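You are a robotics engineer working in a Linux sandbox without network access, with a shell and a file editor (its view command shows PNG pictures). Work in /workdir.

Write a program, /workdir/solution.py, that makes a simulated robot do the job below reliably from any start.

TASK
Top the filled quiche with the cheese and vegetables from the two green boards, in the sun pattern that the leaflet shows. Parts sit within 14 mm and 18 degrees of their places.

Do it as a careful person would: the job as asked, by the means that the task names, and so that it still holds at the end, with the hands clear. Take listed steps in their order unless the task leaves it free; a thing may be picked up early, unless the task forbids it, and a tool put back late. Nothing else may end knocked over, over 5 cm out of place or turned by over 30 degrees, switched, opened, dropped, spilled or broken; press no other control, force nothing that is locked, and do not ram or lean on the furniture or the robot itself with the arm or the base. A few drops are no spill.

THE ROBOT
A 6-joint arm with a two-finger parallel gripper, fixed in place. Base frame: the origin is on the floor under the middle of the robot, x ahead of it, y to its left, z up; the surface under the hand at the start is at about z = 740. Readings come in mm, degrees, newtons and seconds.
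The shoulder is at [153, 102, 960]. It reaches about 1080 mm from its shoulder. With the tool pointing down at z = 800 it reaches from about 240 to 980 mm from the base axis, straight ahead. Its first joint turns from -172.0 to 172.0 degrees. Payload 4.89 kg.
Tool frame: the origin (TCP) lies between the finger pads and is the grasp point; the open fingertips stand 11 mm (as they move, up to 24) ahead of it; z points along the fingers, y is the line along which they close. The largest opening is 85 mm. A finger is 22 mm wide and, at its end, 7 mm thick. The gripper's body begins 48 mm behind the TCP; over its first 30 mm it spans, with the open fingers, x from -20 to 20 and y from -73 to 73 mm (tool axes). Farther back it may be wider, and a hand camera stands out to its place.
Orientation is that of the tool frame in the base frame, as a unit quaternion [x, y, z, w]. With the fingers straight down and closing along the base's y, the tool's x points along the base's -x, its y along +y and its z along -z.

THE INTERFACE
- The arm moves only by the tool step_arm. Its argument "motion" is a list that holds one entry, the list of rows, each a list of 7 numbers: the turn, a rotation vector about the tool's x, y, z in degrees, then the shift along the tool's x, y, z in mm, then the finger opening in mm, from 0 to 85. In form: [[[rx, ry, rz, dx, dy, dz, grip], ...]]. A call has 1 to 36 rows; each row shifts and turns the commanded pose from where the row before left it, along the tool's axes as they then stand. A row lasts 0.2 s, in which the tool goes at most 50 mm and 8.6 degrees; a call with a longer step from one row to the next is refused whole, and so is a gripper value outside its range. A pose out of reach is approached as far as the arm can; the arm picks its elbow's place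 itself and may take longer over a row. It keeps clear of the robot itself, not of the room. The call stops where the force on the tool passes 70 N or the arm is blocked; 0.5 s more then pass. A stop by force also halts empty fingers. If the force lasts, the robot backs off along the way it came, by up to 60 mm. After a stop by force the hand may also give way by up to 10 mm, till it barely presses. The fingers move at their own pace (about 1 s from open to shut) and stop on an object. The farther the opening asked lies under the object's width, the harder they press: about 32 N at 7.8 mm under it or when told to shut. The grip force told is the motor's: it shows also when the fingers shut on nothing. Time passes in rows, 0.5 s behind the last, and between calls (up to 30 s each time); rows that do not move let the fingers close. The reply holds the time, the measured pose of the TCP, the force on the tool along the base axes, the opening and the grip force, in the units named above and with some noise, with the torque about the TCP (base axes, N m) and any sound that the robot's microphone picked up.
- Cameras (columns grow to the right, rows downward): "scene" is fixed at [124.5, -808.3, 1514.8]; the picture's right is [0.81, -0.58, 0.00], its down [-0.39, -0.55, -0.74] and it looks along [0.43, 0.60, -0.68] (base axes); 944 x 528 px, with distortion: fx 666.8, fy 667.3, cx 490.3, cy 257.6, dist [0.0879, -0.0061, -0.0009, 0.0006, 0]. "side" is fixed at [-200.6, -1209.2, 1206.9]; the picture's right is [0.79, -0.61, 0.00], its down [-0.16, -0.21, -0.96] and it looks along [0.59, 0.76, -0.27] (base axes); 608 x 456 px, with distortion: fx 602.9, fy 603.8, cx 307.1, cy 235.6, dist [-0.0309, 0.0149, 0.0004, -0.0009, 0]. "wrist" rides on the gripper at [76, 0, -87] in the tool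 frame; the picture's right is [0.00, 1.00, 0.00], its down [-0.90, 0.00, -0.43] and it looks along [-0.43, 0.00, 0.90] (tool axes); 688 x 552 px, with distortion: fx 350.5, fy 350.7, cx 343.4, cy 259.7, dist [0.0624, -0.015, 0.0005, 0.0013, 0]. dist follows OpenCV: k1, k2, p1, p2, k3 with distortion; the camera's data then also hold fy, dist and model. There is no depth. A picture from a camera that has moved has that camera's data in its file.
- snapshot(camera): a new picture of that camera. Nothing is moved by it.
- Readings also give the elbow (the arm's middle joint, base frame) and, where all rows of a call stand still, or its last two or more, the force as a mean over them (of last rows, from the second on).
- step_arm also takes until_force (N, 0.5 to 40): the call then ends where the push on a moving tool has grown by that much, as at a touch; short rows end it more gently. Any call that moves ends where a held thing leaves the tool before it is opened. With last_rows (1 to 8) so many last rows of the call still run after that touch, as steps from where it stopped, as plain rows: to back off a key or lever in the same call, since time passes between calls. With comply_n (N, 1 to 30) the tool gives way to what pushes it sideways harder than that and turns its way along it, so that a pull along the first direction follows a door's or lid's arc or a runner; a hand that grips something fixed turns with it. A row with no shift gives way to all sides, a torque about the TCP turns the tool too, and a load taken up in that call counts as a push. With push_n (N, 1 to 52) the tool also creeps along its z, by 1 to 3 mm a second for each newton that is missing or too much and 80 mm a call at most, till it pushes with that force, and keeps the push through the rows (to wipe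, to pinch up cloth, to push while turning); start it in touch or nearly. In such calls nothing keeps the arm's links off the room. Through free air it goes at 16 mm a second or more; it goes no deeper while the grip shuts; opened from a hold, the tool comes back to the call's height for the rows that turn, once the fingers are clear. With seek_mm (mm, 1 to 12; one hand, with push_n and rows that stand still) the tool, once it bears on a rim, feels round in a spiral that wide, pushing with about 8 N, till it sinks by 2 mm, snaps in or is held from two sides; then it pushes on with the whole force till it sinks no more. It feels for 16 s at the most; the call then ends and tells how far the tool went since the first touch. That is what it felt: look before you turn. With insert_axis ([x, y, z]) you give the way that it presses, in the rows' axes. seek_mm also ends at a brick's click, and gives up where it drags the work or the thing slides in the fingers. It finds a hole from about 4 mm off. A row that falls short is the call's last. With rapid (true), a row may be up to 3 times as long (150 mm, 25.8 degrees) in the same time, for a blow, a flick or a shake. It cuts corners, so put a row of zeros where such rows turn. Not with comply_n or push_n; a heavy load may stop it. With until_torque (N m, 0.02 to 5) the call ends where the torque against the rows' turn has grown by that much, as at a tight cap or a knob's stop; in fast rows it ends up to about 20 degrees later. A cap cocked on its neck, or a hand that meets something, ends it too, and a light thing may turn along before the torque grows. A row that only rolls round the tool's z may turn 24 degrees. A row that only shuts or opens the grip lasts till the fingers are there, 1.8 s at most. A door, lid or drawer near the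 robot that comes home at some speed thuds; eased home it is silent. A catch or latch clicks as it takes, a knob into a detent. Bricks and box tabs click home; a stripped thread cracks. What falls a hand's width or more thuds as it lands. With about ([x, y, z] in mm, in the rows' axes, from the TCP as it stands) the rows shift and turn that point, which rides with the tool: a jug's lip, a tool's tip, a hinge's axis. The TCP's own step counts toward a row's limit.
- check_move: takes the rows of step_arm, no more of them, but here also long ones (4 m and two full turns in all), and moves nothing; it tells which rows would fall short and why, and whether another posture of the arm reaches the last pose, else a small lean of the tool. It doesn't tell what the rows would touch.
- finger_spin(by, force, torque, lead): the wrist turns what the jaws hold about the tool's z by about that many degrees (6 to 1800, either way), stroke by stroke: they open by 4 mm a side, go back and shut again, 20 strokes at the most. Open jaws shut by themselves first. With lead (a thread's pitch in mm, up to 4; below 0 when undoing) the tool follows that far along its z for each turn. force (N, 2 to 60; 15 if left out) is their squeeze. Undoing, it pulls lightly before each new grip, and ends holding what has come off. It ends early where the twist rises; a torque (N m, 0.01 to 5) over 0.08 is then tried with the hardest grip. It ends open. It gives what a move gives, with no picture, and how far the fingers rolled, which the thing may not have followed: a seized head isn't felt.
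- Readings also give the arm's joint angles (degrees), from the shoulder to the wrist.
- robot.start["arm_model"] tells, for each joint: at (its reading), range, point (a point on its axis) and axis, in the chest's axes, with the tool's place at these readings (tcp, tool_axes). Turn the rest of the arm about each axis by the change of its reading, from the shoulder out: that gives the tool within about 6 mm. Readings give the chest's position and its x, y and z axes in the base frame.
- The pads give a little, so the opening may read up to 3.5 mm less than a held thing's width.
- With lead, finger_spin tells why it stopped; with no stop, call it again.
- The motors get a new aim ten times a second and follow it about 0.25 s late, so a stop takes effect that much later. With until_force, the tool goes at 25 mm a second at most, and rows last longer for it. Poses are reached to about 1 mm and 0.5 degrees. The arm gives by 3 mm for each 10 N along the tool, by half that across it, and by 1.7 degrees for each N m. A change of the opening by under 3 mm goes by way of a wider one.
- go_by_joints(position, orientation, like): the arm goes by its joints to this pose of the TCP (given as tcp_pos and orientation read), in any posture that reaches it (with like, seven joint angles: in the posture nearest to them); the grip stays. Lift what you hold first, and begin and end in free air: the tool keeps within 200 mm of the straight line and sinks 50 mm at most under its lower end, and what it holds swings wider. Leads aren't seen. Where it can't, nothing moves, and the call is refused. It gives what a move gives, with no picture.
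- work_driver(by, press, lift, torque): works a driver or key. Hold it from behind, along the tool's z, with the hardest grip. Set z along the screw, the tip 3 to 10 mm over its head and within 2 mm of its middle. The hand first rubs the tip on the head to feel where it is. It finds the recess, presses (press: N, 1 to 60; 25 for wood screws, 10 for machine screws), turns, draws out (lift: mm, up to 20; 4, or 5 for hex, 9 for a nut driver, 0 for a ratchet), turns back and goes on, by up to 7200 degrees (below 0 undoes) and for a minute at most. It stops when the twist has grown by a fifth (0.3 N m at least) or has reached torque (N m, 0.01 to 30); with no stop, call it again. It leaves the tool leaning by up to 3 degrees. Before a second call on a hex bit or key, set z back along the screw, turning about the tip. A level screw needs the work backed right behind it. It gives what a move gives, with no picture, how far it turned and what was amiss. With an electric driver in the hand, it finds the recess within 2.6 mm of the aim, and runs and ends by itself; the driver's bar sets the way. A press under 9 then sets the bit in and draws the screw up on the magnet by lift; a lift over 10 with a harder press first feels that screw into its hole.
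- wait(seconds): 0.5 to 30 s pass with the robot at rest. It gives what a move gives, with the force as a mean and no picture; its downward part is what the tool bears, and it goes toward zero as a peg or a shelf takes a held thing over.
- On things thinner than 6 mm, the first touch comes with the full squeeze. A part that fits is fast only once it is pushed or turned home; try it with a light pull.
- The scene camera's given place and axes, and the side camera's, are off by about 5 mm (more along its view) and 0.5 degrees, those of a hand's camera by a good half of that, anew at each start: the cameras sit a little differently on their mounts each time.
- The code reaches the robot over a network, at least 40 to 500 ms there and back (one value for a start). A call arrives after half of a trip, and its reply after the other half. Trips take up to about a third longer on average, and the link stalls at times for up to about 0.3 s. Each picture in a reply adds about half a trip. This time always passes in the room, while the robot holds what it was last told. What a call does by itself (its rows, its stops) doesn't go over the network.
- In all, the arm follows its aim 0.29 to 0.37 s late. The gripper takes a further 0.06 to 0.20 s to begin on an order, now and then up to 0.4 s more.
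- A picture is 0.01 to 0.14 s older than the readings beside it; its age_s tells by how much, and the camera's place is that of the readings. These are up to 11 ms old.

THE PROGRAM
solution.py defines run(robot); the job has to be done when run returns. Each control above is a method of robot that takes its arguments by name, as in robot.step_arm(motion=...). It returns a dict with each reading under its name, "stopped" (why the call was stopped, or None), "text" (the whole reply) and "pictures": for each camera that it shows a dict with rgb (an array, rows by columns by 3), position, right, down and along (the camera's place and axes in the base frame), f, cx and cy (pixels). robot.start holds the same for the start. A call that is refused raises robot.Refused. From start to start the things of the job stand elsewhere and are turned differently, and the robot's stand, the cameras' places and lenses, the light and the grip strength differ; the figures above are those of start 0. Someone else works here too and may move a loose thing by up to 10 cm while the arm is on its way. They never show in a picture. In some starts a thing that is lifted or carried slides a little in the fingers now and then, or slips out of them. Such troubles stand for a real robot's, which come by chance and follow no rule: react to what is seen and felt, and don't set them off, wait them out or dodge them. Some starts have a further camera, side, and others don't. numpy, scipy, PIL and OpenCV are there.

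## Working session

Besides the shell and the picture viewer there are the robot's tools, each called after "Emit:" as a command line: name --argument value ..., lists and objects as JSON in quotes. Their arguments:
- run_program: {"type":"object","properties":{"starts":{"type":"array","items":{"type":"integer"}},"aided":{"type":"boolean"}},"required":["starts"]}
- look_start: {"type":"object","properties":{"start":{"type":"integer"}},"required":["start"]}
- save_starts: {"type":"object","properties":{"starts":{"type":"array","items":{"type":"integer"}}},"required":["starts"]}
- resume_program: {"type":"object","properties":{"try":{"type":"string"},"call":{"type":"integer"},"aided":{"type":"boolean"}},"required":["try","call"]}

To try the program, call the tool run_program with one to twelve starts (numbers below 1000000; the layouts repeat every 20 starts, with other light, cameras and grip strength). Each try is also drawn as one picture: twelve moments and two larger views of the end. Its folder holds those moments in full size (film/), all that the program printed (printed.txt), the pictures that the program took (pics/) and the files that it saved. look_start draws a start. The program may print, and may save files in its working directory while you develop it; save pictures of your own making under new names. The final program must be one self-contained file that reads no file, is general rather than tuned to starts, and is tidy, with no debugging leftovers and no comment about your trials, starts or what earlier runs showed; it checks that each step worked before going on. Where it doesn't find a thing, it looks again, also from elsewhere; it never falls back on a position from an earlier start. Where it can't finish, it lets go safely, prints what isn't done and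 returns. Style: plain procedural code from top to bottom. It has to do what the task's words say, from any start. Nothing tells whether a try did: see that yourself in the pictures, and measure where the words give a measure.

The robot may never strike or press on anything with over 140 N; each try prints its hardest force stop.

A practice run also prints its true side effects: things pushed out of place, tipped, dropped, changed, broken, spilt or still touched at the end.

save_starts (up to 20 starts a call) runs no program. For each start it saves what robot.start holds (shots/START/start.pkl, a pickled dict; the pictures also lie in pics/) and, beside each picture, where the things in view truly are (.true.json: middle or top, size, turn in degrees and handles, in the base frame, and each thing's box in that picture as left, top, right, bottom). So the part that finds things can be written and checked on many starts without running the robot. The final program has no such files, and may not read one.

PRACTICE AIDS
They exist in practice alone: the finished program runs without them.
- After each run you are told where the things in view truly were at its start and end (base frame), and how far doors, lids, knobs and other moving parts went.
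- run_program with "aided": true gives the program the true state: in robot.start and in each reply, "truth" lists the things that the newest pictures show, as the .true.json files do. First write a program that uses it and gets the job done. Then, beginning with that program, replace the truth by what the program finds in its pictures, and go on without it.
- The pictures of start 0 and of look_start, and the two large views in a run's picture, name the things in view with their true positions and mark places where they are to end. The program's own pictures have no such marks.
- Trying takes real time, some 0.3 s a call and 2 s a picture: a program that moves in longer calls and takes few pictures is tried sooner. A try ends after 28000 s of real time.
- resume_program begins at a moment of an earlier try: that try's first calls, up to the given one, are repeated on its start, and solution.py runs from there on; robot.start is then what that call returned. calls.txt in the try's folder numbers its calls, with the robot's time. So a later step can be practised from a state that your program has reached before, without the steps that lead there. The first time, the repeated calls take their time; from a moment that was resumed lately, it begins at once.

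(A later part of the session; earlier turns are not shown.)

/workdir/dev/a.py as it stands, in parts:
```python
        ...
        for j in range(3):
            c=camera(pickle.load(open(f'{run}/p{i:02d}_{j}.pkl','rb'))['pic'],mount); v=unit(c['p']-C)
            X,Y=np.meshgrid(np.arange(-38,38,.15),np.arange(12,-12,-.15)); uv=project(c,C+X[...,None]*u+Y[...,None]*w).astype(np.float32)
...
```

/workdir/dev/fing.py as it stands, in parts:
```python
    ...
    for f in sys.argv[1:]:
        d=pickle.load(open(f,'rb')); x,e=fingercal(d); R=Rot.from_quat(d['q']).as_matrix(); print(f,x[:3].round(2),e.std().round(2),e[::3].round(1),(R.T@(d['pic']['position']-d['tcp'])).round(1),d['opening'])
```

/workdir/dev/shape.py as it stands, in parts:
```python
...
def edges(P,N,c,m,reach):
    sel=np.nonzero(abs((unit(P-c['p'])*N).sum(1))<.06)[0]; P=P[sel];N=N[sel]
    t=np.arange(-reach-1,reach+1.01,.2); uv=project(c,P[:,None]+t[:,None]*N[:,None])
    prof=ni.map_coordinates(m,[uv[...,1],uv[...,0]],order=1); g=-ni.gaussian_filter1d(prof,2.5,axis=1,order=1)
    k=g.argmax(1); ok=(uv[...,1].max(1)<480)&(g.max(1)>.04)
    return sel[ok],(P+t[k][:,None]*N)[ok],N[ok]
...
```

View /workdir/v/m.png

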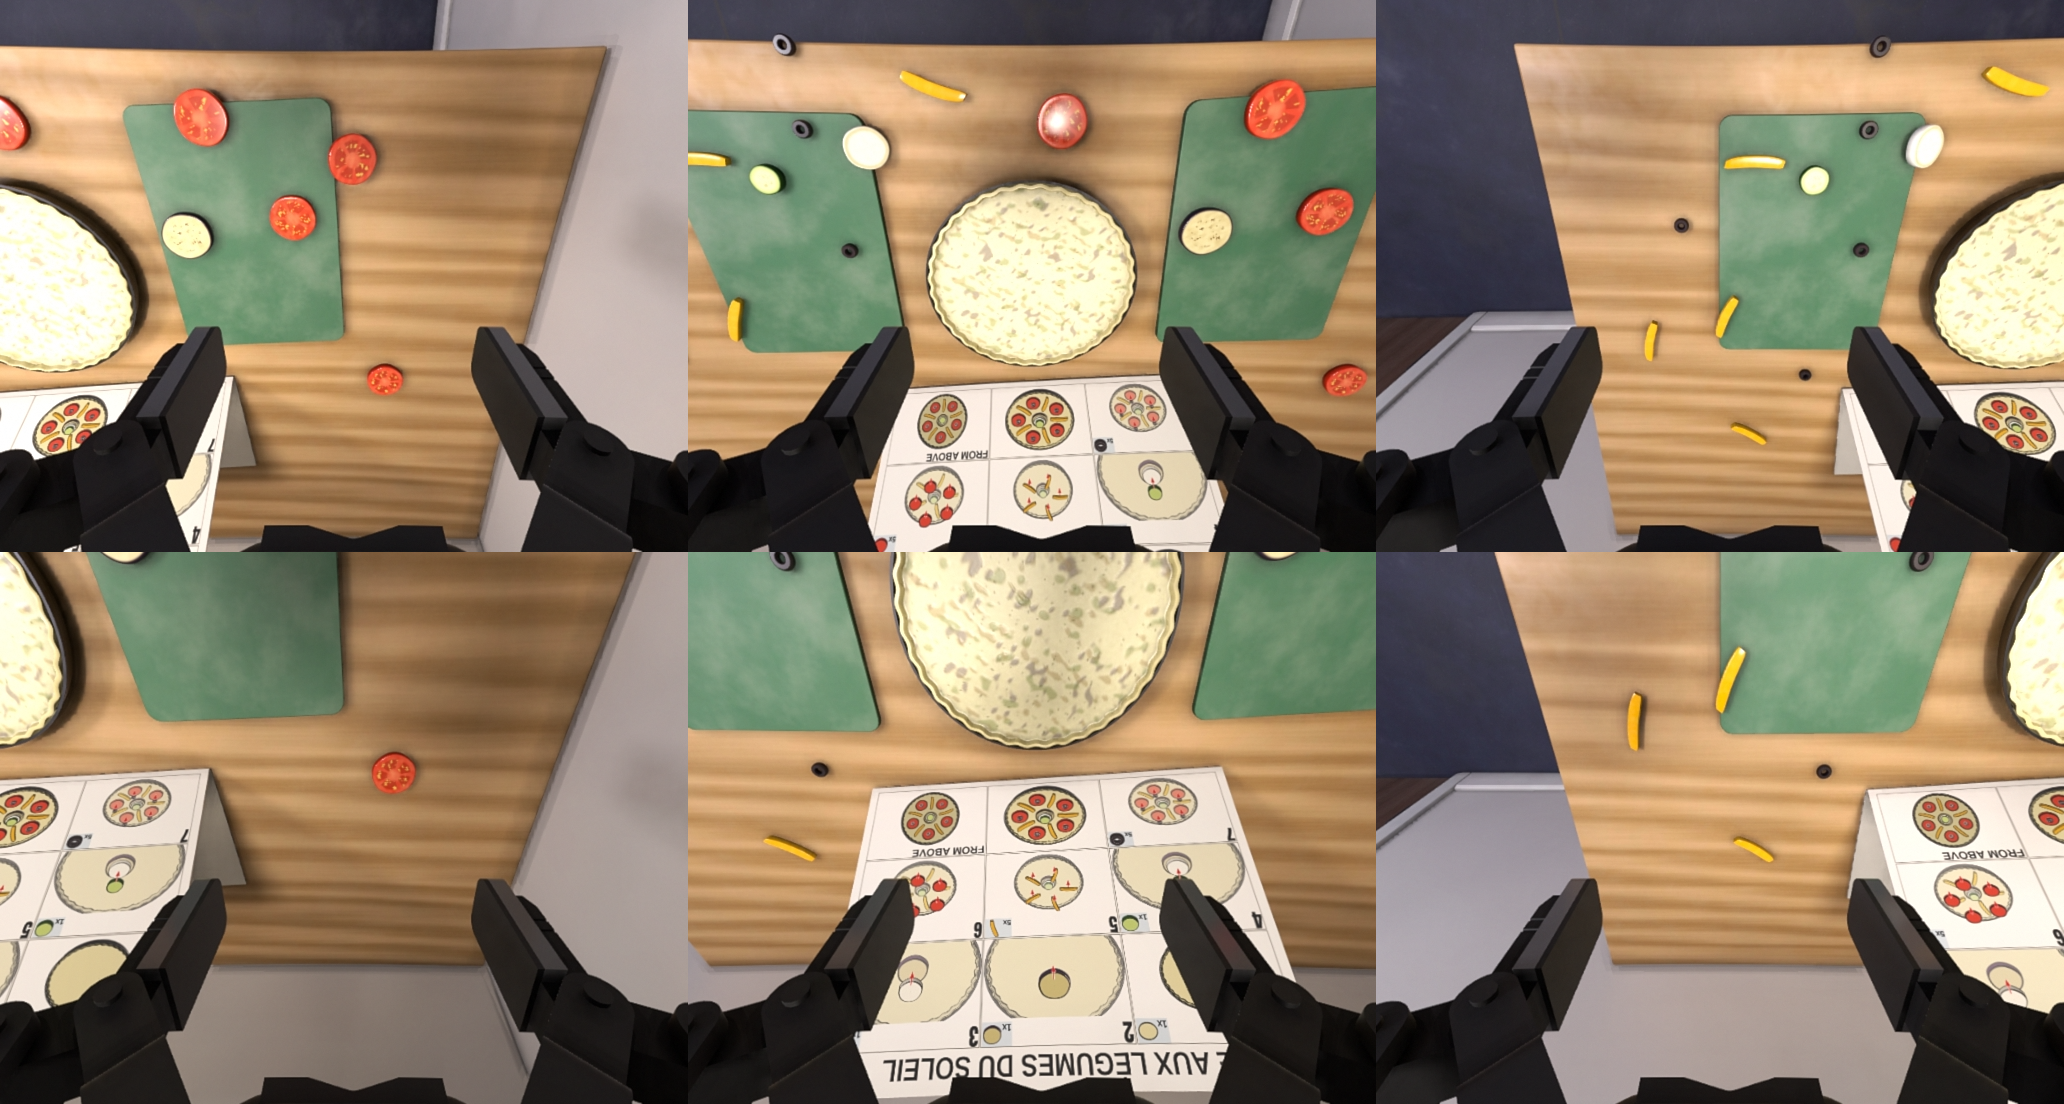

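```bash
cd /workdir; df -h . | tail -1; du -sh runs; cat > /tmp/m.py <<'E'
import pickle,cv2,numpy as np,sys
d=pickle.load(open('runs/006_start27/fingers.pkl','rb'))
im=d['pic']['rgb'][:,:,::-1]
g=(255*(im/255.)**0.5).astype(np.uint8)
a=cv2.resize(g[300:552,0:300],None,fx=3,fy=3,interpolation=cv2.INTER_CUBIC)
s=cv2.imread('start0/pics/000_side.png')
s2=pickle.load(open('runs/006_start27/start.pkl','rb'))['pictures']
print(s2.keys())
sc=(255*(s2['scene']['rgb'][:,:,::-1]/255.)**.5).astype(np.uint8)
cv2.imwrite('v/m.png',np.hstack([a,cv2.resize(sc[:,250:750],(716,756))]))
E
python /tmp/m.py; ls runs/003_start0 runs/005_start1 | tr '\n' ' '
```

```text
/dev/vda        252G  2.8G   79G   4% /
1.4G	runs
dict_keys(['scene', 'wrist', 'side'])
runs/003_start0: above.pkl above.png all.pkl all.png all2.pkl all2.png calls.txt film film.png final.pkl final.png open0.pkl open0.png open10.pkl open10.png open20.pkl open20.png open30.pkl open30.png open40.pkl open40.png open50.pkl open50.png open60.pkl open60.png open70.pkl open70.png open85.pkl open85.png pics printed.txt s4.pkl s4.png s5.pkl s5.png s6.pkl s6.png s7.pkl s7.png solution.py  runs/005_start1: T.pkl cal0_0.pkl cal0_0.png cal0_1.pkl cal0_1.png cal0_2.pkl cal0_2.png cal1_0.pkl cal1_0.png cal1_1.pkl cal1_1.png cal1_2.pkl cal1_2.png cal2_0.pkl cal2_0.png cal2_1.pkl cal2_1.png cal2_2.pkl cal2_2.png cal3_0.pkl cal3_0.png cal3_1.pkl cal3_1.png cal3_2.pkl cal3_2.png cal4_0.pkl cal4_0.png cal4_1.pkl cal4_1.png cal4_2.pkl cal4_2.png cal5_0.pkl cal5_0.png cal5_1.pkl cal5_1.png cal5_2.pkl cal5_2.png calls.txt film film.png hand0.pkl hand0.png hand2.pkl hand2.png hand3.pkl hand3.png log.txt pep00.pkl pep00.png pep01.pkl pep01.png pep02.pkl pep02.png pep03.pkl pep03.png pep04.pkl pep04.png pep05.pkl pep05.png pep06.pkl pep06.png pep07.pkl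 pep07.png pep08.pkl pep08.png pep09.pkl pep09.png pep10.pkl pep10.png pep11.pkl pep11.png pep12.pkl pep12.png pep13.pkl pep13.png pep14.pkl pep14.png pep15.pkl pep15.png pep16.pkl pep16.png pep17.pkl pep17.png pics printed.txt solution.py 
```

View /workdir/v/m.png

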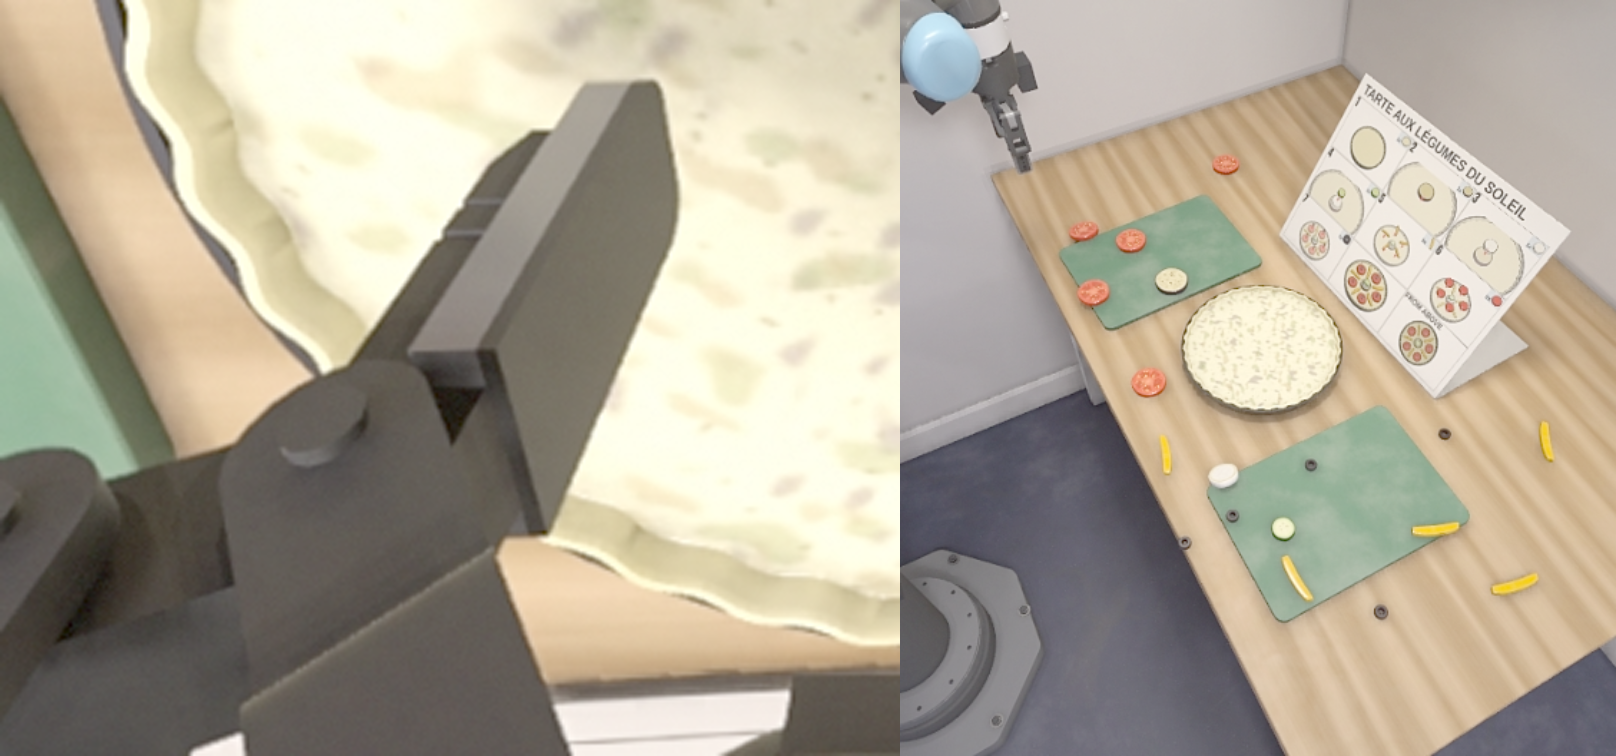

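```bash
cd /workdir; mkdir -p src; cat > src/a_base.py <<'E'
"""Tops the quiche in the sun pattern of the leaflet. Lengths are in mm, angles in degrees."""
from types import SimpleNamespace as Record

import cv2
import numpy as np
from scipy import ndimage
from scipy.spatial.transform import Rotation

# Length, width and thickness of the things.
SIZE = {
    'aubergine': (56, 56, 10), 'cheese': (42, 42, 10), 'courgette': (31, 31, 10),
    'pepper': (64, 13, 9), 'tomato': (52, 52, 9), 'olive': (18, 18, 8),
    'board': (300, 205, 9), 'dish': (250, 250, 29), 'leaflet': (297, 420, 1),
}
COUNT = {'aubergine': 1, 'cheese': 1, 'courgette': 1, 'pepper': 5, 'tomato': 5, 'olive': 5}
SKINNED = ('aubergine', 'courgette')    # pale flesh inside a dark skin
TABLE_Z = 740.0
BOARD_Z = TABLE_Z + SIZE['board'][2]
FILLING_Z = TABLE_Z + 22
CRUST_RADIUS = 113
LEAFLET_SLOPE = 56.5
X, Y, Z = np.eye(3)


# ---------------------------------------------------------------- geometry

def turn(vector):
    """Rotation matrix (or matrices) for a rotation vector in degrees."""
    return Rotation.from_rotvec(np.radians(vector)).as_matrix()


def turn_vector(matrix):
    return np.degrees(Rotation.from_matrix(matrix).as_rotvec())


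def length(v):
    return np.linalg.norm(v, axis=-1)


def unit(v):
    return v / np.maximum(length(v), 1e-9)[..., None]


def ramp(value, low, high):
    return np.clip((value - low) / (high - low), 0, 1)


def heading(angle):
    return np.array([np.cos(np.radians(angle)), np.sin(np.radians(angle)), 0.0])


def bearing(v):
    return np.degrees(np.arctan2(v[..., 1], v[..., 0]))


def tilt(R):
    return np.degrees(np.arccos(np.clip(R[..., 2, 2], -1, 1)))


def grid(*axes):
    return np.stack(np.meshgrid(*axes, indexing='ij'), -1).reshape(-1, len(axes)).astype(float)


def outline(kind):
    """Points round a thing's plan view, anticlockwise, with their outward normals."""
    long, wide, _ = SIZE[kind]
    if kind == 'pepper':    # bowed toward -y, both ends cut at the same slant
        s = np.linspace(-1, 1, 40)
        corners = np.r_[np.c_[31 * s - 1, 5.8 * s * s - 6.5], np.c_[1 - 31 * s, 1.2 * s * s + 5.3]]
    elif long == wide:
        corners = np.array([heading(a)[:2] for a in range(360)]) * long / 2
    else:
        corners = np.array([(-1, -1), (1, -1), (1, 1), (-1, 1)]) * (long / 2, wide / 2)
    corners = np.r_[corners, corners[:1]]
    along = np.r_[0, np.cumsum(length(np.diff(corners, axis=0)))]
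    fine = np.arange(0, along[-1], 0.1)
    points = np.c_[np.interp(fine, along, corners[:, 0]), np.interp(fine, along, corners[:, 1]), 0 * fine]
    points = ndimage.gaussian_filter1d(points, 70 if kind == 'board' else 6, axis=0, mode='wrap')
    normals = unit(np.cross(np.roll(points, -1, 0) - np.roll(points, 1, 0), Z))
    progress = np.cumsum(40 / len(fine) + 3 * length(normals - np.roll(normals, 1, 0)))
    keep = np.searchsorted(progress, np.arange(progress[-1] - 0.5))
    return points[keep], normals[keep]


def solid(kind):
    """Surface points and normals of a thing: its outline, drawn out to its thickness with round edges."""
    points, normals = outline(kind)
    bevel = {'olive': 2.5, 'pepper': 1.5, 'leaflet': 0.5}.get(kind, 1.0)
    rise = np.radians(np.r_[np.arange(-90, 91, 7.5), 0, 0])[:, None, None]
    level = np.r_[np.sign(rise[:-2, 0, 0]), -0.7, 0.7][:, None, None]
    facing = np.cos(rise) * normals + np.sin(rise) * Z
    surface = points + bevel * (facing - normals) + level * (SIZE[kind][2] / 2 - bevel) * Z
    return Record(rim=points, rim_normals=normals, points=surface.reshape(-1, 3), normals=facing.reshape(-1, 3))


SHAPE = {kind: solid(kind) for kind in SIZE}


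def thing(kind, p, R=np.eye(3)):
    return Record(kind=kind, p=np.array(p, float), R=R, quality=0.0)


def tip(opening):
    """How far the fingertips stand ahead of the TCP."""
    return np.interp(opening, (0, 20, 30, 40, 50, 60, 70, 85), (24, 24, 23.4, 22.2, 20.8, 18.7, 16.1, 10.8))


E
cat > src/b_see.py <<'E'
# ---------------------------------------------------------------- pictures

def make_view(picture, tool_p, tool_R, opening, mount):
    """A wrist picture with its camera, its colour features and the mask of what the hand leaves free."""
    axes = np.array([picture['right'], picture['down'], picture['along']], float).T
    logs = np.log(cv2.GaussianBlur(picture['rgb'].astype(np.float32), (0, 0), 0.6) + 6)
    view = Record(p=picture['position'] + axes @ mount, R=Rotation.from_matrix(axes).as_matrix(),
                  focal=np.array([picture['f'], picture['fy']]), centre=np.array([picture['cx'], picture['cy']]),
                  lens=picture['dist'], maps={},
                  colour=np.dstack([logs[..., 0] - logs[..., 1], logs[..., 1] - logs[..., 2], logs.mean(-1)]))
    view.free = np.ones(logs.shape[:2], np.uint8)
    view.free[-36:] = 0
    for side in (-1, 1):
        pad = grid((-12, 12), (opening / 2 - 0.7, opening / 2 + 9), (tip(opening) + 0.7, tip(opening) - 38))
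        back = grid((-12, 12), (opening / 2 + 16,), (tip(opening) - 8,))
        links = grid((-20, 20), (opening / 2 - 2, opening / 2 + 36), (tip(opening) - 38,))
        for piece in (np.r_[pad, back], np.r_[links, grid((-20, 20), (4, 75), (-50,))]):
            pixels = project(view, (piece * (1, side, 1)) @ tool_R.T + tool_p)
            cv2.fillConvexPoly(view.free, cv2.convexHull(pixels.astype(np.int32)), 0)
    return view


def project(view, points):
    local = (points - view.p) @ view.R
    flat = local[..., :2] / np.maximum(local[..., 2:], 1)
    x, y = flat[..., 0], flat[..., 1]
    k1, k2, p1, p2, _ = view.lens
    r2 = np.minimum(x * x + y * y, 2.0)
    skew = np.stack([2 * p1 * x * y + p2 * (r2 + 2 * x * x), p1 * (r2 + 2 * y * y) + 2 * p2 * x * y], -1)
    return np.clip((flat * (1 + r2 * (k1 + r2 * k2))[..., None] + skew) * view.focal + view.centre, -3000, 3000)


def sample(view, image, points):
    """The image's values where the points (rows by columns by 3) appear; NaN outside the picture."""
    pixels = project(view, points).astype(np.float32)
    return cv2.remap(image, pixels, None, cv2.INTER_LINEAR, borderValue=np.nan)


def wood_colour(views):
    """The table's colour, against which all other colours are judged."""
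    colours = np.concatenate([view.colour[::4, ::4][view.free[::4, ::4] > 0] for view in views])
    red, yellow, light = colours.T
    return np.median(colours[(red > 0.12) & (red < 0.5) & (yellow > 0.15) & (yellow < 0.8) & (light > 4.2)], axis=0)


def likeness(job, view, kind):
    """How much each pixel looks like the kind, from 0 to 1; NaN where the hand is in the way."""
    if kind not in view.maps:
        red, yellow, light = np.moveaxis(view.colour - job.wood, -1, 0)
        green = ramp(-red, 0.27, 0.38) * ramp(-light, -0.2, 0.05)
        if kind == 'tomato':
            score = ramp(red, 0.12, 0.5) * ramp(-yellow, -1.0, -0.6)
        elif kind == 'pepper':
            score = ramp(yellow, 0.15, 0.8) * ramp(-red, -0.5, -0.3)
        elif kind == 'olive':
            score = (ramp(-light, 0.1, 0.7) * ramp(-yellow, 0.0, 0.2) * ramp(red, -0.36, -0.2)
                     * ramp(-red, -0.35, -0.1) * ramp(yellow, -0.62, -0.48))
        elif kind == 'board':
            score = ramp(-red, 0.15, 0.35) * ramp(-light, -0.3, -0.1) * ramp(yellow, -0.42, -0.3)
        elif kind == 'table':
            score = ramp(red, -0.13, -0.07) * ramp(yellow, -0.22, -0.14)
        elif kind in ('cheese', 'leaflet'):
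            score = ramp(-yellow, 0.08, 0.27) * ramp(light, -0.6, -0.2) * (1 - green)
        else:
            score = ramp(-red, 0.02, 0.1) * ramp(light, -0.7, 0.0) * (1 - green) * ramp(-yellow, -0.6, -0.4)
        view.maps[kind] = np.where(view.free > 0, score, np.nan).astype(np.float32)
    return view.maps[kind]


# ---------------------------------------------------------------- fitting shapes to pictures

def contour(item, view):
    """Points on the thing that make its edge in this view, and the directions straight out of that edge."""
    shape = SHAPE[item.kind]
    eye = (view.p - item.p) @ item.R
    if item.kind in SKINNED + ('dish',):    # only the pale face counts
        inset = 4.5 if item.kind == 'dish' else 1.0
        points = shape.rim - inset * shape.rim_normals + np.sign(eye[2]) * SIZE[item.kind][2] / 2 * Z
        normals = unit(np.cross(np.cross(Z, shape.rim_normals), eye - points)) * np.sign(eye[2])
    else:
        grazing = abs((unit(eye - shape.points) * shape.normals).sum(1)) < 0.066
        points, normals = shape.points[grazing], shape.normals[grazing]
    return points @ item.R.T + item.p, normals @ item.R.T


def edge_offsets(view, image, points, normals, reach):
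    """For each point: how far along its normal the image falls off, how sharply, and whether it is in view."""
    steps = np.linspace(-reach - 1, reach + 1, 41)
    profile = sample(view, image, points[:, None] + steps[:, None] * normals[:, None])
    seen = np.isfinite(profile).all(1)
    pixel = length(points.mean(0) - view.p) / view.focal[0] / (steps[1] - steps[0])
    drop = -ndimage.gaussian_filter1d(np.nan_to_num(profile), max(0.7, pixel), axis=1, order=1, mode='nearest')
    drop *= 3.5 * max(0.7, pixel)
    best = np.clip((drop * (1 - 0.5 * (steps / steps[-1]) ** 2)).argmax(1), 1, len(steps) - 2)
    before, peak, after = (drop[np.arange(len(best)), best + k] for k in (-1, 0, 1))
    between = np.clip(0.5 * (after - before) / np.maximum(2 * peak - before - after, 1e-6), -1, 1)
    return steps[best] + between * (steps[1] - steps[0]), ramp(peak, 0.05, 0.3) * seen, seen


def fit(job, guess, views, reaches=(6, 4, 3, 2, 1.5, 1.5), doubt=(20, 20, 10, 30, 30, 30)):
    """Shifts and turns the guess till its edges meet those in the views.

    doubt tells how far off the guess may be, along and about x, y and z. The result's quality
    is the share of its edge that the pictures confirm, times the share of its face with its colour."""
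    item = thing(guess.kind, guess.p, guess.R)
    stiffness = np.diag(4 / np.square(doubt))
    for reach in reaches:
        rows, offsets, weights, faces = [], [], [], []
        for view in views:
            image = likeness(job, view, item.kind)
            points, normals = contour(item, view)
            offset, strength, seen = edge_offsets(view, image, points, normals, reach)
            blur = max(length(item.p - view.p) / view.focal[0], reach / 3)
            rows.append(np.c_[normals, np.radians(np.cross(points - item.p, normals))][seen])
            offsets.append(offset[seen])
            weights.append((strength / (1 + (offset / (1.5 * blur)) ** 4))[seen])
            faces.append(sample(view, image, (points - 2.5 * normals)[None])[0][seen])
        rows, offsets, weights, faces = map(np.concatenate, (rows, offsets, weights, faces))
        if len(rows) < 15:
            return thing(guess.kind, guess.p, guess.R)
        gone = np.r_[item.p - guess.p, turn_vector(item.R @ guess.R.T)]
        step = np.linalg.solve(rows.T * weights @ rows + stiffness, rows.T @ (weights * offsets) - stiffness @ gone)
        item.p, item.R = item.p + step[:3], turn(step[3:]) @ item.R
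        item.quality = float(weights.mean() * ramp(np.nanmean(faces), 0.1, 0.5))
    return item


E
cat > dev/h.py <<'E'
import sys,glob,os,pickle,time,json
import numpy as np, cv2
src=''.join(open(f).read() for f in sorted(glob.glob('/workdir/src/[a-y]_*.py')))
open('/workdir/dev/core.py','w').write(src)
sys.path.insert(0,'/workdir/dev')
from core import *
RUNS=sorted(glob.glob('/workdir/runs/004_*')+glob.glob('/workdir/runs/006_*'))
def load(run,name,mount=np.zeros(3)):
    d=pickle.load(open(f'{run}/{name}.pkl','rb'))
    v=make_view(d['pic'],np.array(d['tcp']),Rotation.from_quat(d['q']).as_matrix(),d['opening'],mount); v.rgb=d['pic']['rgb']; v.d=d; return v
def kind_of(n):
    for k in ('aubergine','cheese','courgette','pepper','tomato','olive'):
        if k in n: return k
    return 'dish'
def truth(run): return sorted(pickle.load(open(f'{run}/T.pkl','rb')),key=lambda t:-t['centre'][1])
def crop(v,img,item,half=45,out=150,draw=True):
    c=project(v,item.p); s=half*v.focal[0]/((item.p-v.p)@v.R[:,2]); k=out/2/s
    M=np.array([[k,0,out/2-k*c[0]],[0,k,out/2-k*c[1]]])
    if img.ndim==2: img=np.dstack([np.nan_to_num(img,nan=.3)*255]*3).astype(np.uint8)
    o=cv2.warpAffine(np.ascontiguousarray(img[:,:,::-1]),M,(out,out))
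    if draw:
        for u in project(v,contour(item,v)[0])@M[:,:2].T+M[:,2]: cv2.circle(o,(int(round(u[0])),int(round(u[1]))),0,(255,0,255),-1)
    return o
def sheet(tiles,n,name='/workdir/v/m.png'):
    while len(tiles)%n: tiles.append(0*tiles[0])
    cv2.imwrite(name,np.vstack([np.hstack(tiles[i:i+n]) for i in range(0,len(tiles),n)]))
E
cat > dev/t1.py <<'E'
from h import *
kinds=sys.argv[1].split(',')
tiles=[]
for run in RUNS:
    job=Record(wood=wood_colour([load(run,'sv1')]))
    n=0
    for i,t in enumerate(truth(run)):
        k=kind_of(t['name'])
        if k not in kinds or not os.path.exists(f'{run}/p{i:02d}_0.pkl'): continue
        v=load(run,f'p{i:02d}_{n%2}'); it=thing(k,t['centre']); n+=1
        h=SIZE[k][0]/2+12
        tiles+=[crop(v,v.rgb,it,h,110,False),crop(v,likeness(job,v,k),it,h,110,False)]
sheet(tiles,16)
E
python dev/t1.py aubergine,cheese,courgette
```

```text
(no output)
```

View /workdir/v/m.png

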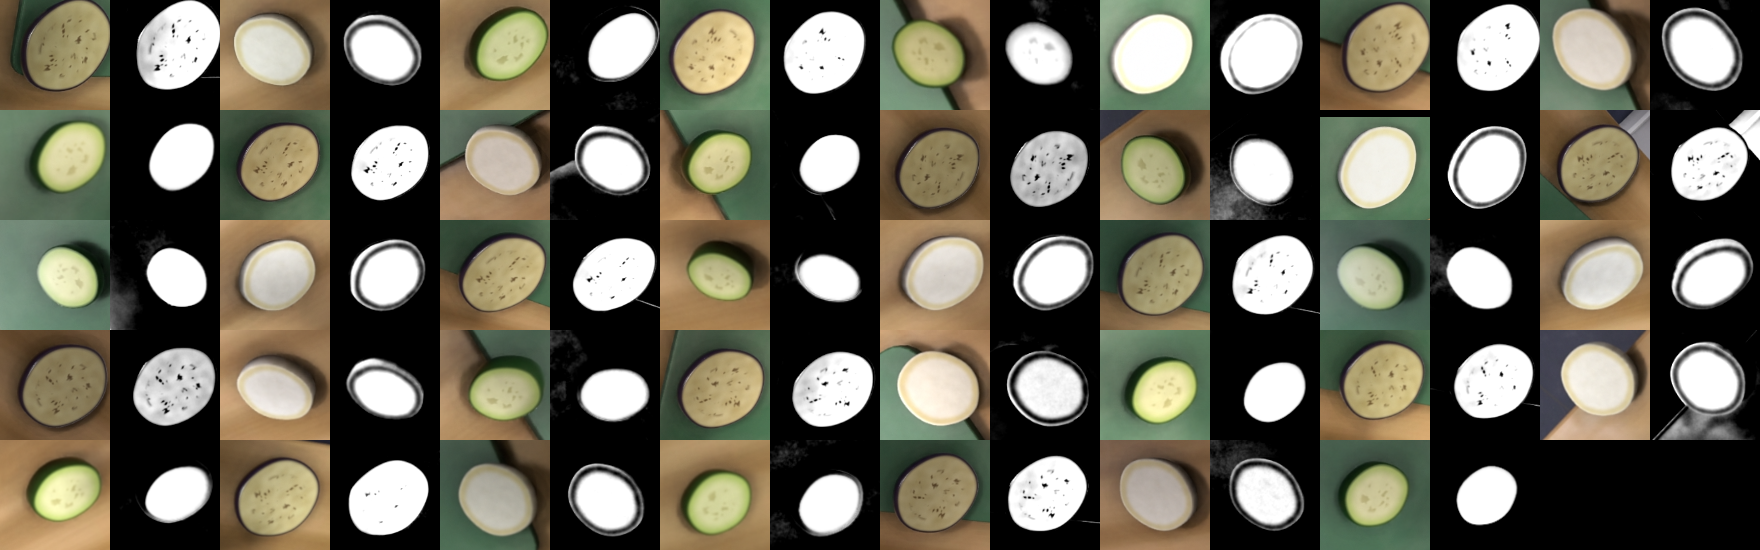

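```bash
cd /workdir; python dev/t1.py olive; cp v/m.png v/m1.png; python dev/t1.py pepper,tomato; python -c "
import cv2,numpy as np
a=cv2.imread('v/m1.png');b=cv2.imread('v/m.png');cv2.imwrite('v/m.png',np.vstack([a,b[:880]]))"
```

```text
(no output)
```

View /workdir/v/m.png

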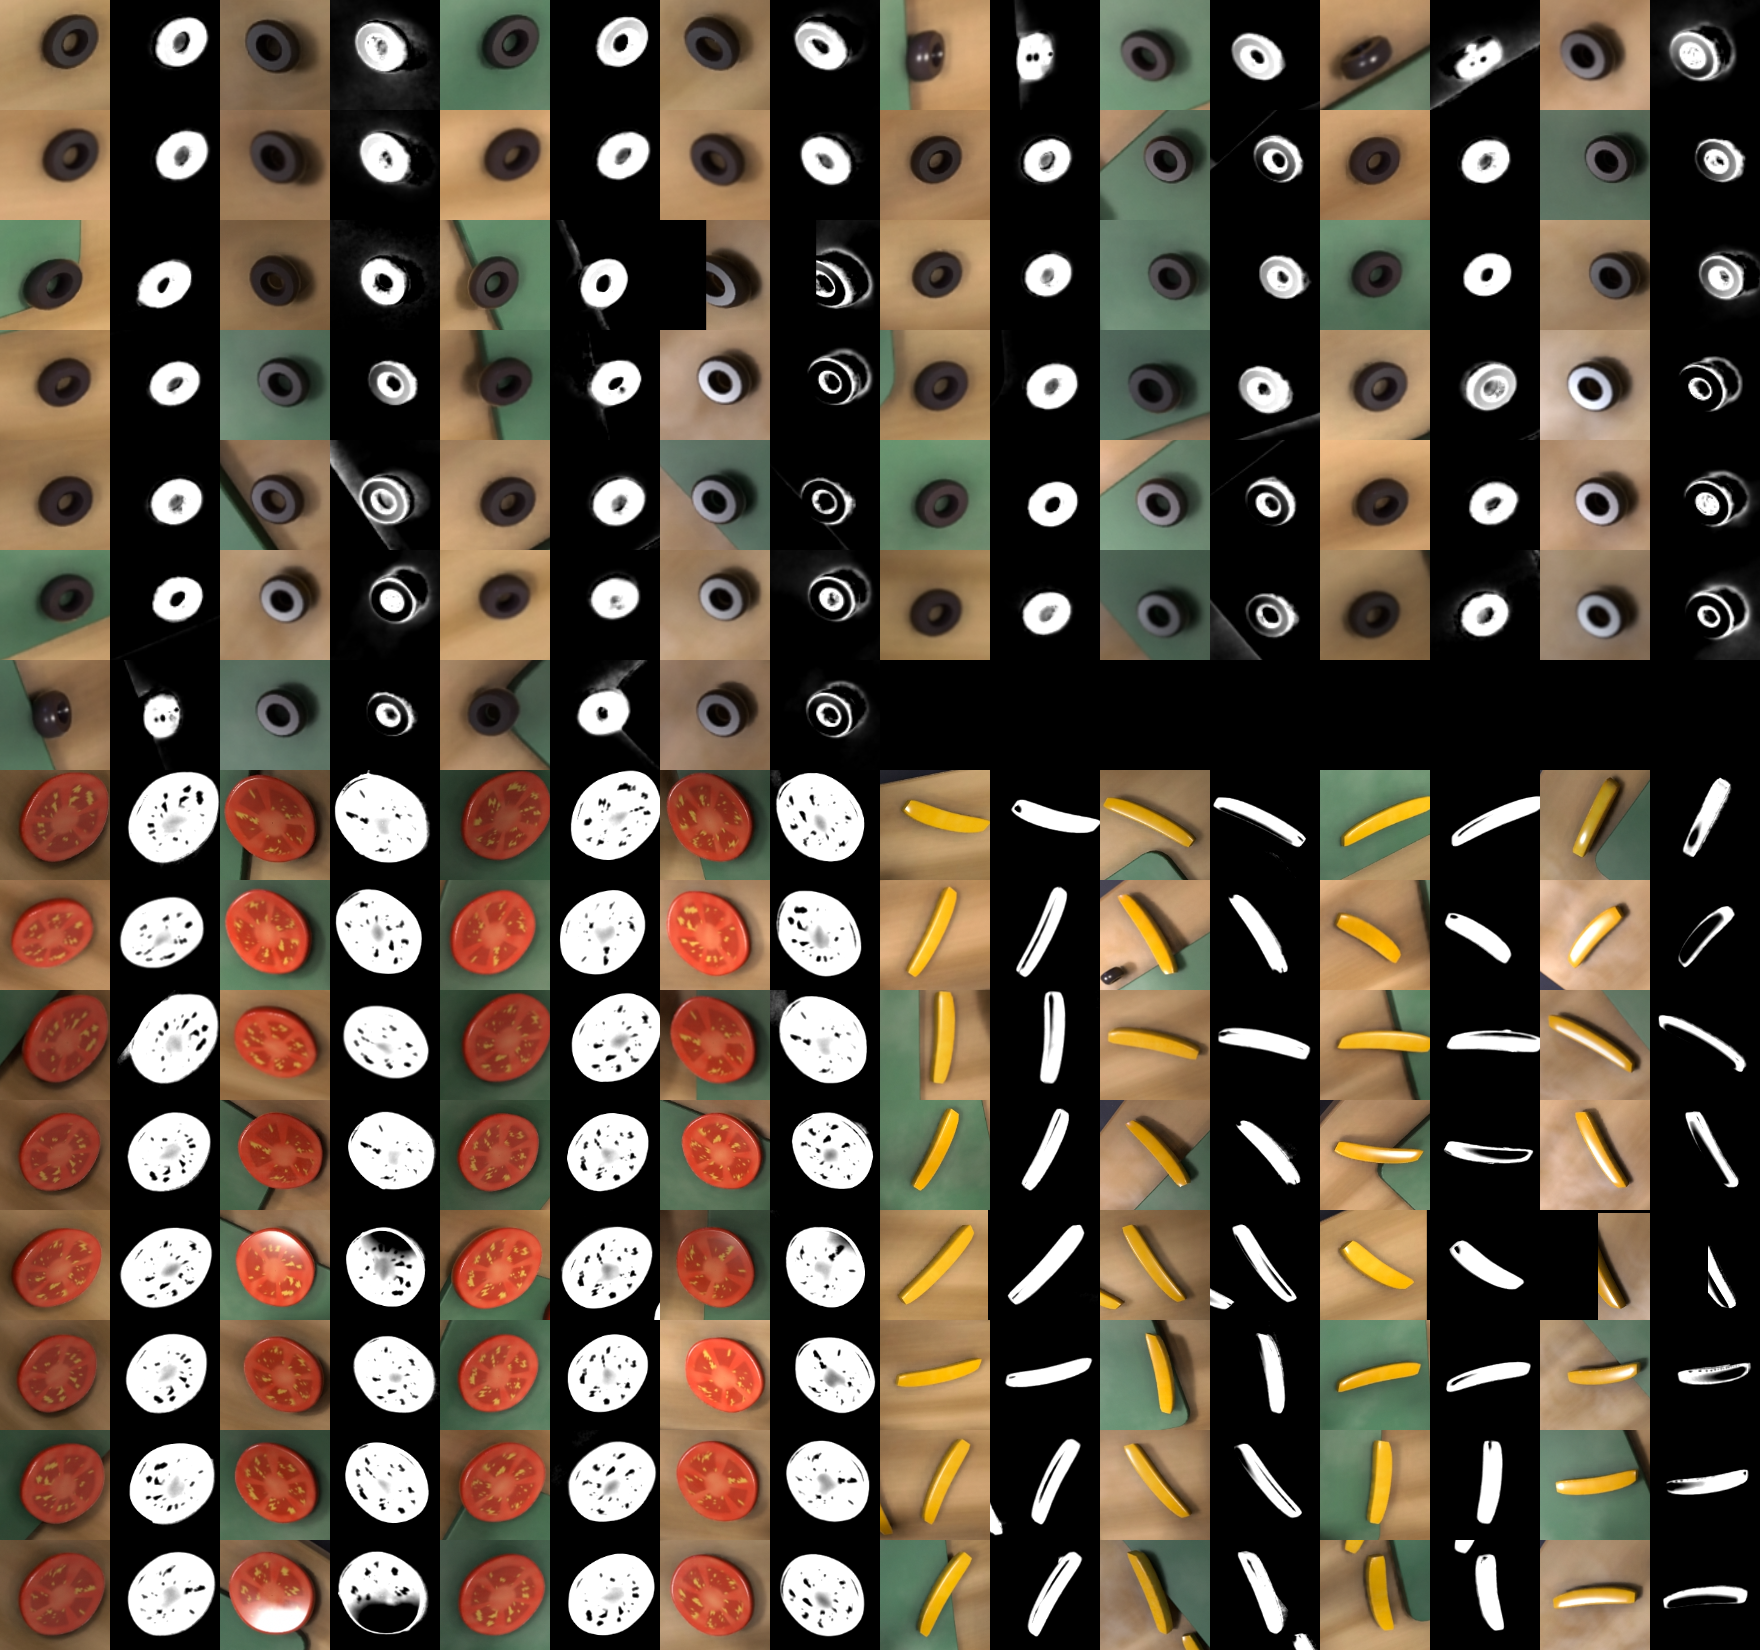

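```bash
cd /workdir; python - <<'E'
import re
s=open('src/b_see.py').read()
s=s.replace("view = Record(p=picture['position'] + axes @ mount,","view = Record(p=tool_p + tool_R @ mount,")
old=s[s.index("        green = ramp(-red, 0.27"):s.index("        view.maps[kind] =")]
new='''        if kind == 'tomato':
            score = ramp(red, 0.12, 0.45) * ramp(-yellow, -1.0, -0.6)
        elif kind == 'pepper':
            score = ramp(yellow, 0.15, 0.8) * ramp(-red, -0.5, -0.3)
        elif kind == 'olive':
            score = (ramp(-light, 0.1, 0.7) * ramp(-yellow, 0.0, 0.2) * ramp(red, -0.36, -0.2)
                     * ramp(-red, -0.35, -0.1) * ramp(yellow, -0.62, -0.48))
        elif kind == 'board':
            score = ramp(-red, 0.2, 0.36) * ramp(-red - yellow, 0.3, 0.45) * ramp(yellow, -0.42, -0.3)
        elif kind == 'table':
            score = ramp(red, -0.13, -0.07) * ramp(yellow, -0.22, -0.14)
        elif kind in ('cheese', 'leaflet'):
            score = ramp(-yellow, 0.08, 0.27) * ramp(light, -0.6, -0.2) * ramp(red, -0.38, -0.27)
        else:
            score = (ramp(-red, 0.02, 0.1) * ramp(light, -0.7, 0.0) * ramp(red + yellow, -0.52, -0.4)
                     * ramp(-yellow, -0.6, -0.4))
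'''
s=s.replace(old,new)
s=s.replace('''    if item.kind in SKINNED + ('dish',):    # only the pale face counts
        inset = 4.5 if item.kind == 'dish' else 1.0
        points = shape.rim - inset *''','''    if item.kind in FACE_INSET:
        points = shape.rim - FACE_INSET[item.kind] *''')
open('src/b_see.py','w').write(s)
s=open('src/a_base.py').read()
s=s.replace("SKINNED = ('aubergine', 'courgette')    # pale flesh inside a dark skin","# Things that are known by a pale face, and how far inside their outline that face ends.\nFACE_INSET = {'aubergine': 1.0, 'cheese': 4.5, 'courgette': 1.0, 'dish': 4.0, 'leaflet': 0.0}")
open('src/a_base.py','w').write(s)
s=open('dev/h.py').read()
s=s.replace("mount=np.zeros(3)):","mount=None):\n    if mount is None: mount=MOUNT.get(run,np.array([76.3,0,-86.7]))")
s=s.replace("def load(","MOUNT=pickle.load(open('/workdir/dev/mount.pkl','rb')) if os.path.exists('/workdir/dev/mount.pkl') else {}\ndef load(")
open('dev/h.py','w').write(s)
E
cat > dev/t2.py <<'E'
from h import *
import core
from scipy.optimize import least_squares
out={}
for run in RUNS:
    job=Record(wood=wood_colour([load(run,'sv1')]))
    V=[]
    for i,t in enumerate(truth(run)):
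        k=kind_of(t['name'])
        if k in('dish','olive') or t['tilt']>1: continue
        c=np.array(t['centre']); c[2]=(740 if c[2]<750 else 749)+SIZE[k][2]/2
        for j in range(3):
            if os.path.exists(f'{run}/p{i:02d}_{j}.pkl'): V.append((load(run,f'p{i:02d}_{j}',np.array([76.3,0,-86.7])),thing(k,c,turn(t['yaw']*Z))))
    x=np.zeros(9); base=[(v.p.copy(),v.R.copy(),Rotation.from_quat(v.d['q']).as_matrix()) for v,_ in V]
    for reach in (6,4,3,2,1.5,1.5):
        A=[];b=[];w=[];K=[]
        for (v,it),(p0,R0,T) in zip(V,base):
            v.p=p0+T@x[:3]+x[6:]; v.R=R0@turn(x[3:6])
            P,N=contour(it,v); o,s,seen=edge_offsets(v,likeness(job,v,it.kind),P,N,reach)
            A.append(np.c_[N@T,np.radians(np.cross(P-v.p,N))@v.R,N]); b.append(-o); w.append(s/(1+(o/(reach/2))**4)); K+=[it.kind]*len(o)
        A,b,w=map(np.concatenate,(A,b,w)); K=np.array(K)
        G=np.array([K==k for k in COUNT if k!='olive']).T; B=np.c_[A,G]
        D=np.diag([0,0,0,10,10,10,1e3,1e3,1e3]+[1]*5)*1.
        st=np.linalg.solve(B.T*w@B+D,B.T@(w*b)-D@np.r_[x,np.zeros(5)]); x+=st[:9]
    print(run[-8:],x.round(2),'size',-st[9:].round(2),np.sqrt((w*(B@st-b)**2).sum()/w.sum()).round(2))
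    out[run]=x
pickle.dump(out,open('dev/truemount.pkl','wb'))
E
python dev/t2.py
```

```text
4_start1 [-3.35 -0.54  5.25 -0.35 -0.2   0.17 -0.02  0.   -0.  ] size [-0.53  0.39 -0.16  0.13 -0.08] 0.37
_start18 [-0.13  1.98 -0.03  0.    0.08 -0.02 -0.02  0.02 -0.  ] size [-0.39  0.49 -0.    0.06 -0.04] 0.39
4_start9 [-3.66 -2.32  4.12  0.31 -0.07  0.31 -0.02 -0.01  0.  ] size [-0.47  0.42 -0.01  0.09 -0.04] 0.38
_start20 [ 1.23 -2.57 -6.11 -0.23 -0.05 -0.22  0.    0.01  0.  ] size [-0.44 -0.   -0.06  0.07 -0.05] 0.36
_start22 [ 2.91 -0.36 -0.64  0.17  0.11 -0.16  0.03  0.01  0.  ] size [-0.54  0.48 -0.13  0.14  0.03] 0.38
_start23 [ 1.94 -3.73 -7.89 -0.2  -0.03  0.22  0.    0.01  0.  ] size [-0.39  0.28 -0.03  0.11  0.07] 0.41
_start24 [-0.78 -2.03 -0.05 -0.12 -0.12 -0.11  0.01  0.02 -0.  ] size [-0.41  0.49  0.09  0.1  -0.05] 0.4
_start25 [ 0.92  0.13  2.85 -0.32 -0.31 -0.03  0.01 -0.02  0.  ] size [-0.32  0.3   0.02  0.05  0.02] 0.42
_start26 [ 0.68 -0.61  4.75 -0.13 -0.55 -0.26  0.02  0.01 -0.  ] size [-0.45  0.38 -0.    0.07 -0.04] 0.42
_start27 [ 3.3  -0.9   1.12 -0.16 -0.26 -0.11  0.01  0.01  0.  ] size [-0.28 -0.   -0.05  0.08  0.01] 0.39
_start28 [-2.33 -2.48 -1.13 -0.11 -0.22  0.09  0.    0.   -0.01] size [-0.41  0.13  0.15  0.06 -0.04] 0.43
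_start30 [ 4.31 -0.77 -1.57 -0.27 -0.17 -0.21  0.01  0.01  0.  ] size [-0.34  0.46 -0.11  0.03  0.03] 0.4
_start31 [-0.01  0.78 -4.28  0.06 -0.21 -0.21 -0.    0.02 -0.  ] size [-0.44  0.46 -0.    0.07  0.05] 0.37
```

```bash
cd /workdir; sed -i "s/'aubergine': 1.0, 'cheese': 4.5/'aubergine': 1.4, 'cheese': 4.1/" src/a_base.py
cat > dev/t3.py <<'E'
from h import *
TM=pickle.load(open('dev/truemount.pkl','rb'))
for run in RUNS:
    if not os.path.exists(run+'/fingers.pkl'): continue
    x=TM[run]; v=load(run,'fingers',np.array([76.3,0,-86.7])+x[:3]); v.R=v.R@turn(x[3:6])
    T=Rotation.from_quat(v.d['q']).as_matrix(); p=np.array(v.d['tcp']); o=v.d['opening']/2; z=tip(85)
    dark=(1-ramp(np.exp(v.colour[...,2]),50,170)).astype(np.float32)
    res=[]
    for s in (-1,1):
        for P,tan,out in ((grid((11,),o+np.linspace(1.5,5,6),(z,)),Y,Z),(grid(np.linspace(-5,6,6),(o,),(z,)),X,-Y),(grid((-11,),(o,),z-np.linspace(5,20,6)),Z,-Y),(grid((11,),(o+7,),z-np.linspace(1,5,6)),Z,Y)):
            P=(P*(1,s,1))@T.T+p; N=unit(np.cross(T@tan,P-v.p)); N*=np.sign(N@(T@(out*(1,s,1))))[:,None]
            res.append(np.median(edge_offsets(v,dark,P,N,3)[0]))
    print(run[-8:],v.d['opening'],np.round(res,2))
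E
python dev/t3.py
```

```text
_start20 85.3 [-1.34 -0.37 -0.88  0.26 -1.57  0.62  0.16 -0.49]
_start22 85.4 [-2.21 -0.21 -0.16 -1.02 -2.18  0.13 -0.05 -0.77]
_start23 85.2 [-1.65 -0.17 -0.51 -0.01 -1.5  -0.12 -0.59 -3.77]
_start24 85.2 [-1.94 -0.15 -0.29 -0.78 -2.16  0.09 -0.17 -1.09]
_start25 84.9 [-1.98 -0.16 -0.37 -0.52 -1.81 -0.39 -0.79 -1.76]
_start26 85.3 [-1.58  0.19 -0.26 -0.37 -1.64  0.01 -0.55 -3.8 ]
_start27 85.4 [-1.92 -0.13 -0.3  -0.61 -1.84 -0.11 -0.6  -0.55]
_start28 85.2 [-1.82  0.2  -0.05 -0.77 -1.74 -0.38 -0.89 -3.65]
_start30 84.9 [-2.06 -0.64 -0.75 -0.75 -2.31 -0.11 -0.23 -1.75]
_start31 85.5 [-1.86  0.17  0.03 -0.74 -1.83 -0.35 -0.61 -3.78]
```

```bash
cd /workdir; cat >> src/b_see.py <<'E'
def find_mount(picture, tool_p, tool_R, opening):
    """The camera's true place on the hand, from where the open fingers stand against a bright ground."""
    mount = (picture['position'] - tool_p) @ tool_R
    inner, end, spread = opening / 2, tip(opening), np.linspace(0, 1, 6)
    edges = ((grid((8.8,), inner + 1.5 + 3.5 * spread, (end,)), Y, Z),
             (grid(11 * spread - 5, (inner + 0.1,), (end,)), X, -Y),
             (grid((-11,), (inner + 0.4,), end - 5 - 15 * spread), Z, -Y))
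    for reach in (9, 6, 3, 2, 2):
        view = make_view(picture, tool_p, tool_R, opening, mount)
        dark = 1 - ramp(np.exp(view.colour[..., 2]), 50, 170)
        rows, offsets = [], []
        for mirror in ((1, 1, 1), (1, -1, 1)):
            for points, along, outward in edges:
                normals = unit(np.cross(along, points * mirror - mount))
                normals *= np.sign(normals @ (outward * mirror))[:, None]
                found = edge_offsets(view, dark, (points * mirror) @ tool_R.T + tool_p, normals @ tool_R.T, reach)
                rows.append(normals.mean(0))
                offsets.append(np.median(found[0]))
        mount = mount - np.linalg.lstsq(np.array(rows), offsets, rcond=None)[0]
    return mount, float(np.abs(offsets).max())


E
cat > dev/t4.py <<'E'
from h import *
TM=pickle.load(open('dev/truemount.pkl','rb')); M={}
for run in RUNS:
    x=TM[run]; N=np.array([76.3,0,-86.7])
    v=load(run,'sv1',N); T=Rotation.from_quat(v.d['q']).as_matrix()
    eff=N+x[:3]+T.T@(v.R@turn(x[3:6])-v.R)@(v.R.T@T@(np.array([0,0,10.8])-N))
    M[run]=eff
    if os.path.exists(run+'/fingers.pkl'):
        d=pickle.load(open(run+'/fingers.pkl','rb')); m,e=find_mount(d['pic'],np.array(d['tcp']),Rotation.from_quat(d['q']).as_matrix(),d['opening'])
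        print(run[-8:],(m-eff).round(2),round(e,2)); M[run]=m
pickle.dump(M,open('dev/mount.pkl','wb'))
F=[];Lb=[]
for run in RUNS:
    w=wood_colour([load(run,'sv1')]); x=TM[run]
    for i,t in enumerate(truth(run)):
        if kind_of(t['name'])!='olive' or t['tilt']>1: continue
        it=thing('olive',t['centre'])
        for j in range(3):
            if not os.path.exists(f'{run}/p{i:02d}_{j}.pkl'): continue
            v=load(run,f'p{i:02d}_{j}',N+x[:3]); v.R=v.R@turn(x[3:6])
            m=np.zeros(v.free.shape,np.uint8); cv2.fillConvexPoly(m,cv2.convexHull(project(v,SHAPE['olive'].points+it.p).round().astype(np.int32)),1)
            din=ndimage.distance_transform_edt(m); do=ndimage.distance_transform_edt(1-m)
            C=v.colour-w; loc=cv2.morphologyEx(v.colour[...,2],cv2.MORPH_CLOSE,np.ones((61,61)))
            C=np.dstack([C,v.colour[...,2]-loc])
            a=C[(din>2)&(din<7)&(v.free>0)]; b=C[(do>2.5)&(do<12)&(v.free>0)]
            F+=[a,b]; Lb+=[np.ones(len(a)),np.zeros(len(b))]
F=np.vstack(F);Lb=np.concatenate(Lb); pickle.dump((F,Lb),open('dev/ol.pkl','wb'))
tiles=[]
for i,j,ri,rj in ((0,1,(-.8,.6),(-.6,.8)),(1,2,(-.6,.8),(-2.2,.6)),(0,2,(-.8,.6),(-2.2,.6)),(1,3,(-.6,.8),(-2.2,.2))):
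    H=[np.log1p(np.histogram2d(F[Lb==k,j],F[Lb==k,i],140,[rj,ri])[0])*40 for k in (0,1)]
    im=cv2.resize(np.dstack([0*H[0],H[0],H[1]]).clip(0,255).astype(np.uint8),(420,420),interpolation=0)
    for q in np.arange(-2.2,.9,.2):
        u=int((q-ri[0])/(ri[1]-ri[0])*420); cv2.putText(im,'%.1f'%q,(u-8,12),0,.35,(255,255,255)); cv2.line(im,(u,14),(u,420),(90,60,60))
        u=int((q-rj[0])/(rj[1]-rj[0])*420); cv2.putText(im,'%.1f'%q,(0,u+4),0,.35,(255,255,255)); cv2.line(im,(24,u),(420,u),(90,60,60))
    tiles.append(im)
sheet(tiles,4)
E
python dev/t4.py
```

```text
_start20 [-0.08  0.57 -0.66] 0.25
_start22 [ 0.57  0.18 -0.1 ] 0.11
_start23 [-0.32 -0.06  0.19] 0.16
_start24 [ 0.37  0.11 -0.12] 0.21
_start25 [-0.29 -0.22  0.6 ] 0.07
_start26 [ 0.03 -0.12 -0.39] 0.27
_start27 [-0.06 -0.1   0.15] 0.09
_start28 [-0.09 -0.44  0.18] 0.16
_start30 [-0.17  0.31  0.81] 0.27
_start31 [ 0.08 -0.33 -0.1 ] 0.19
```

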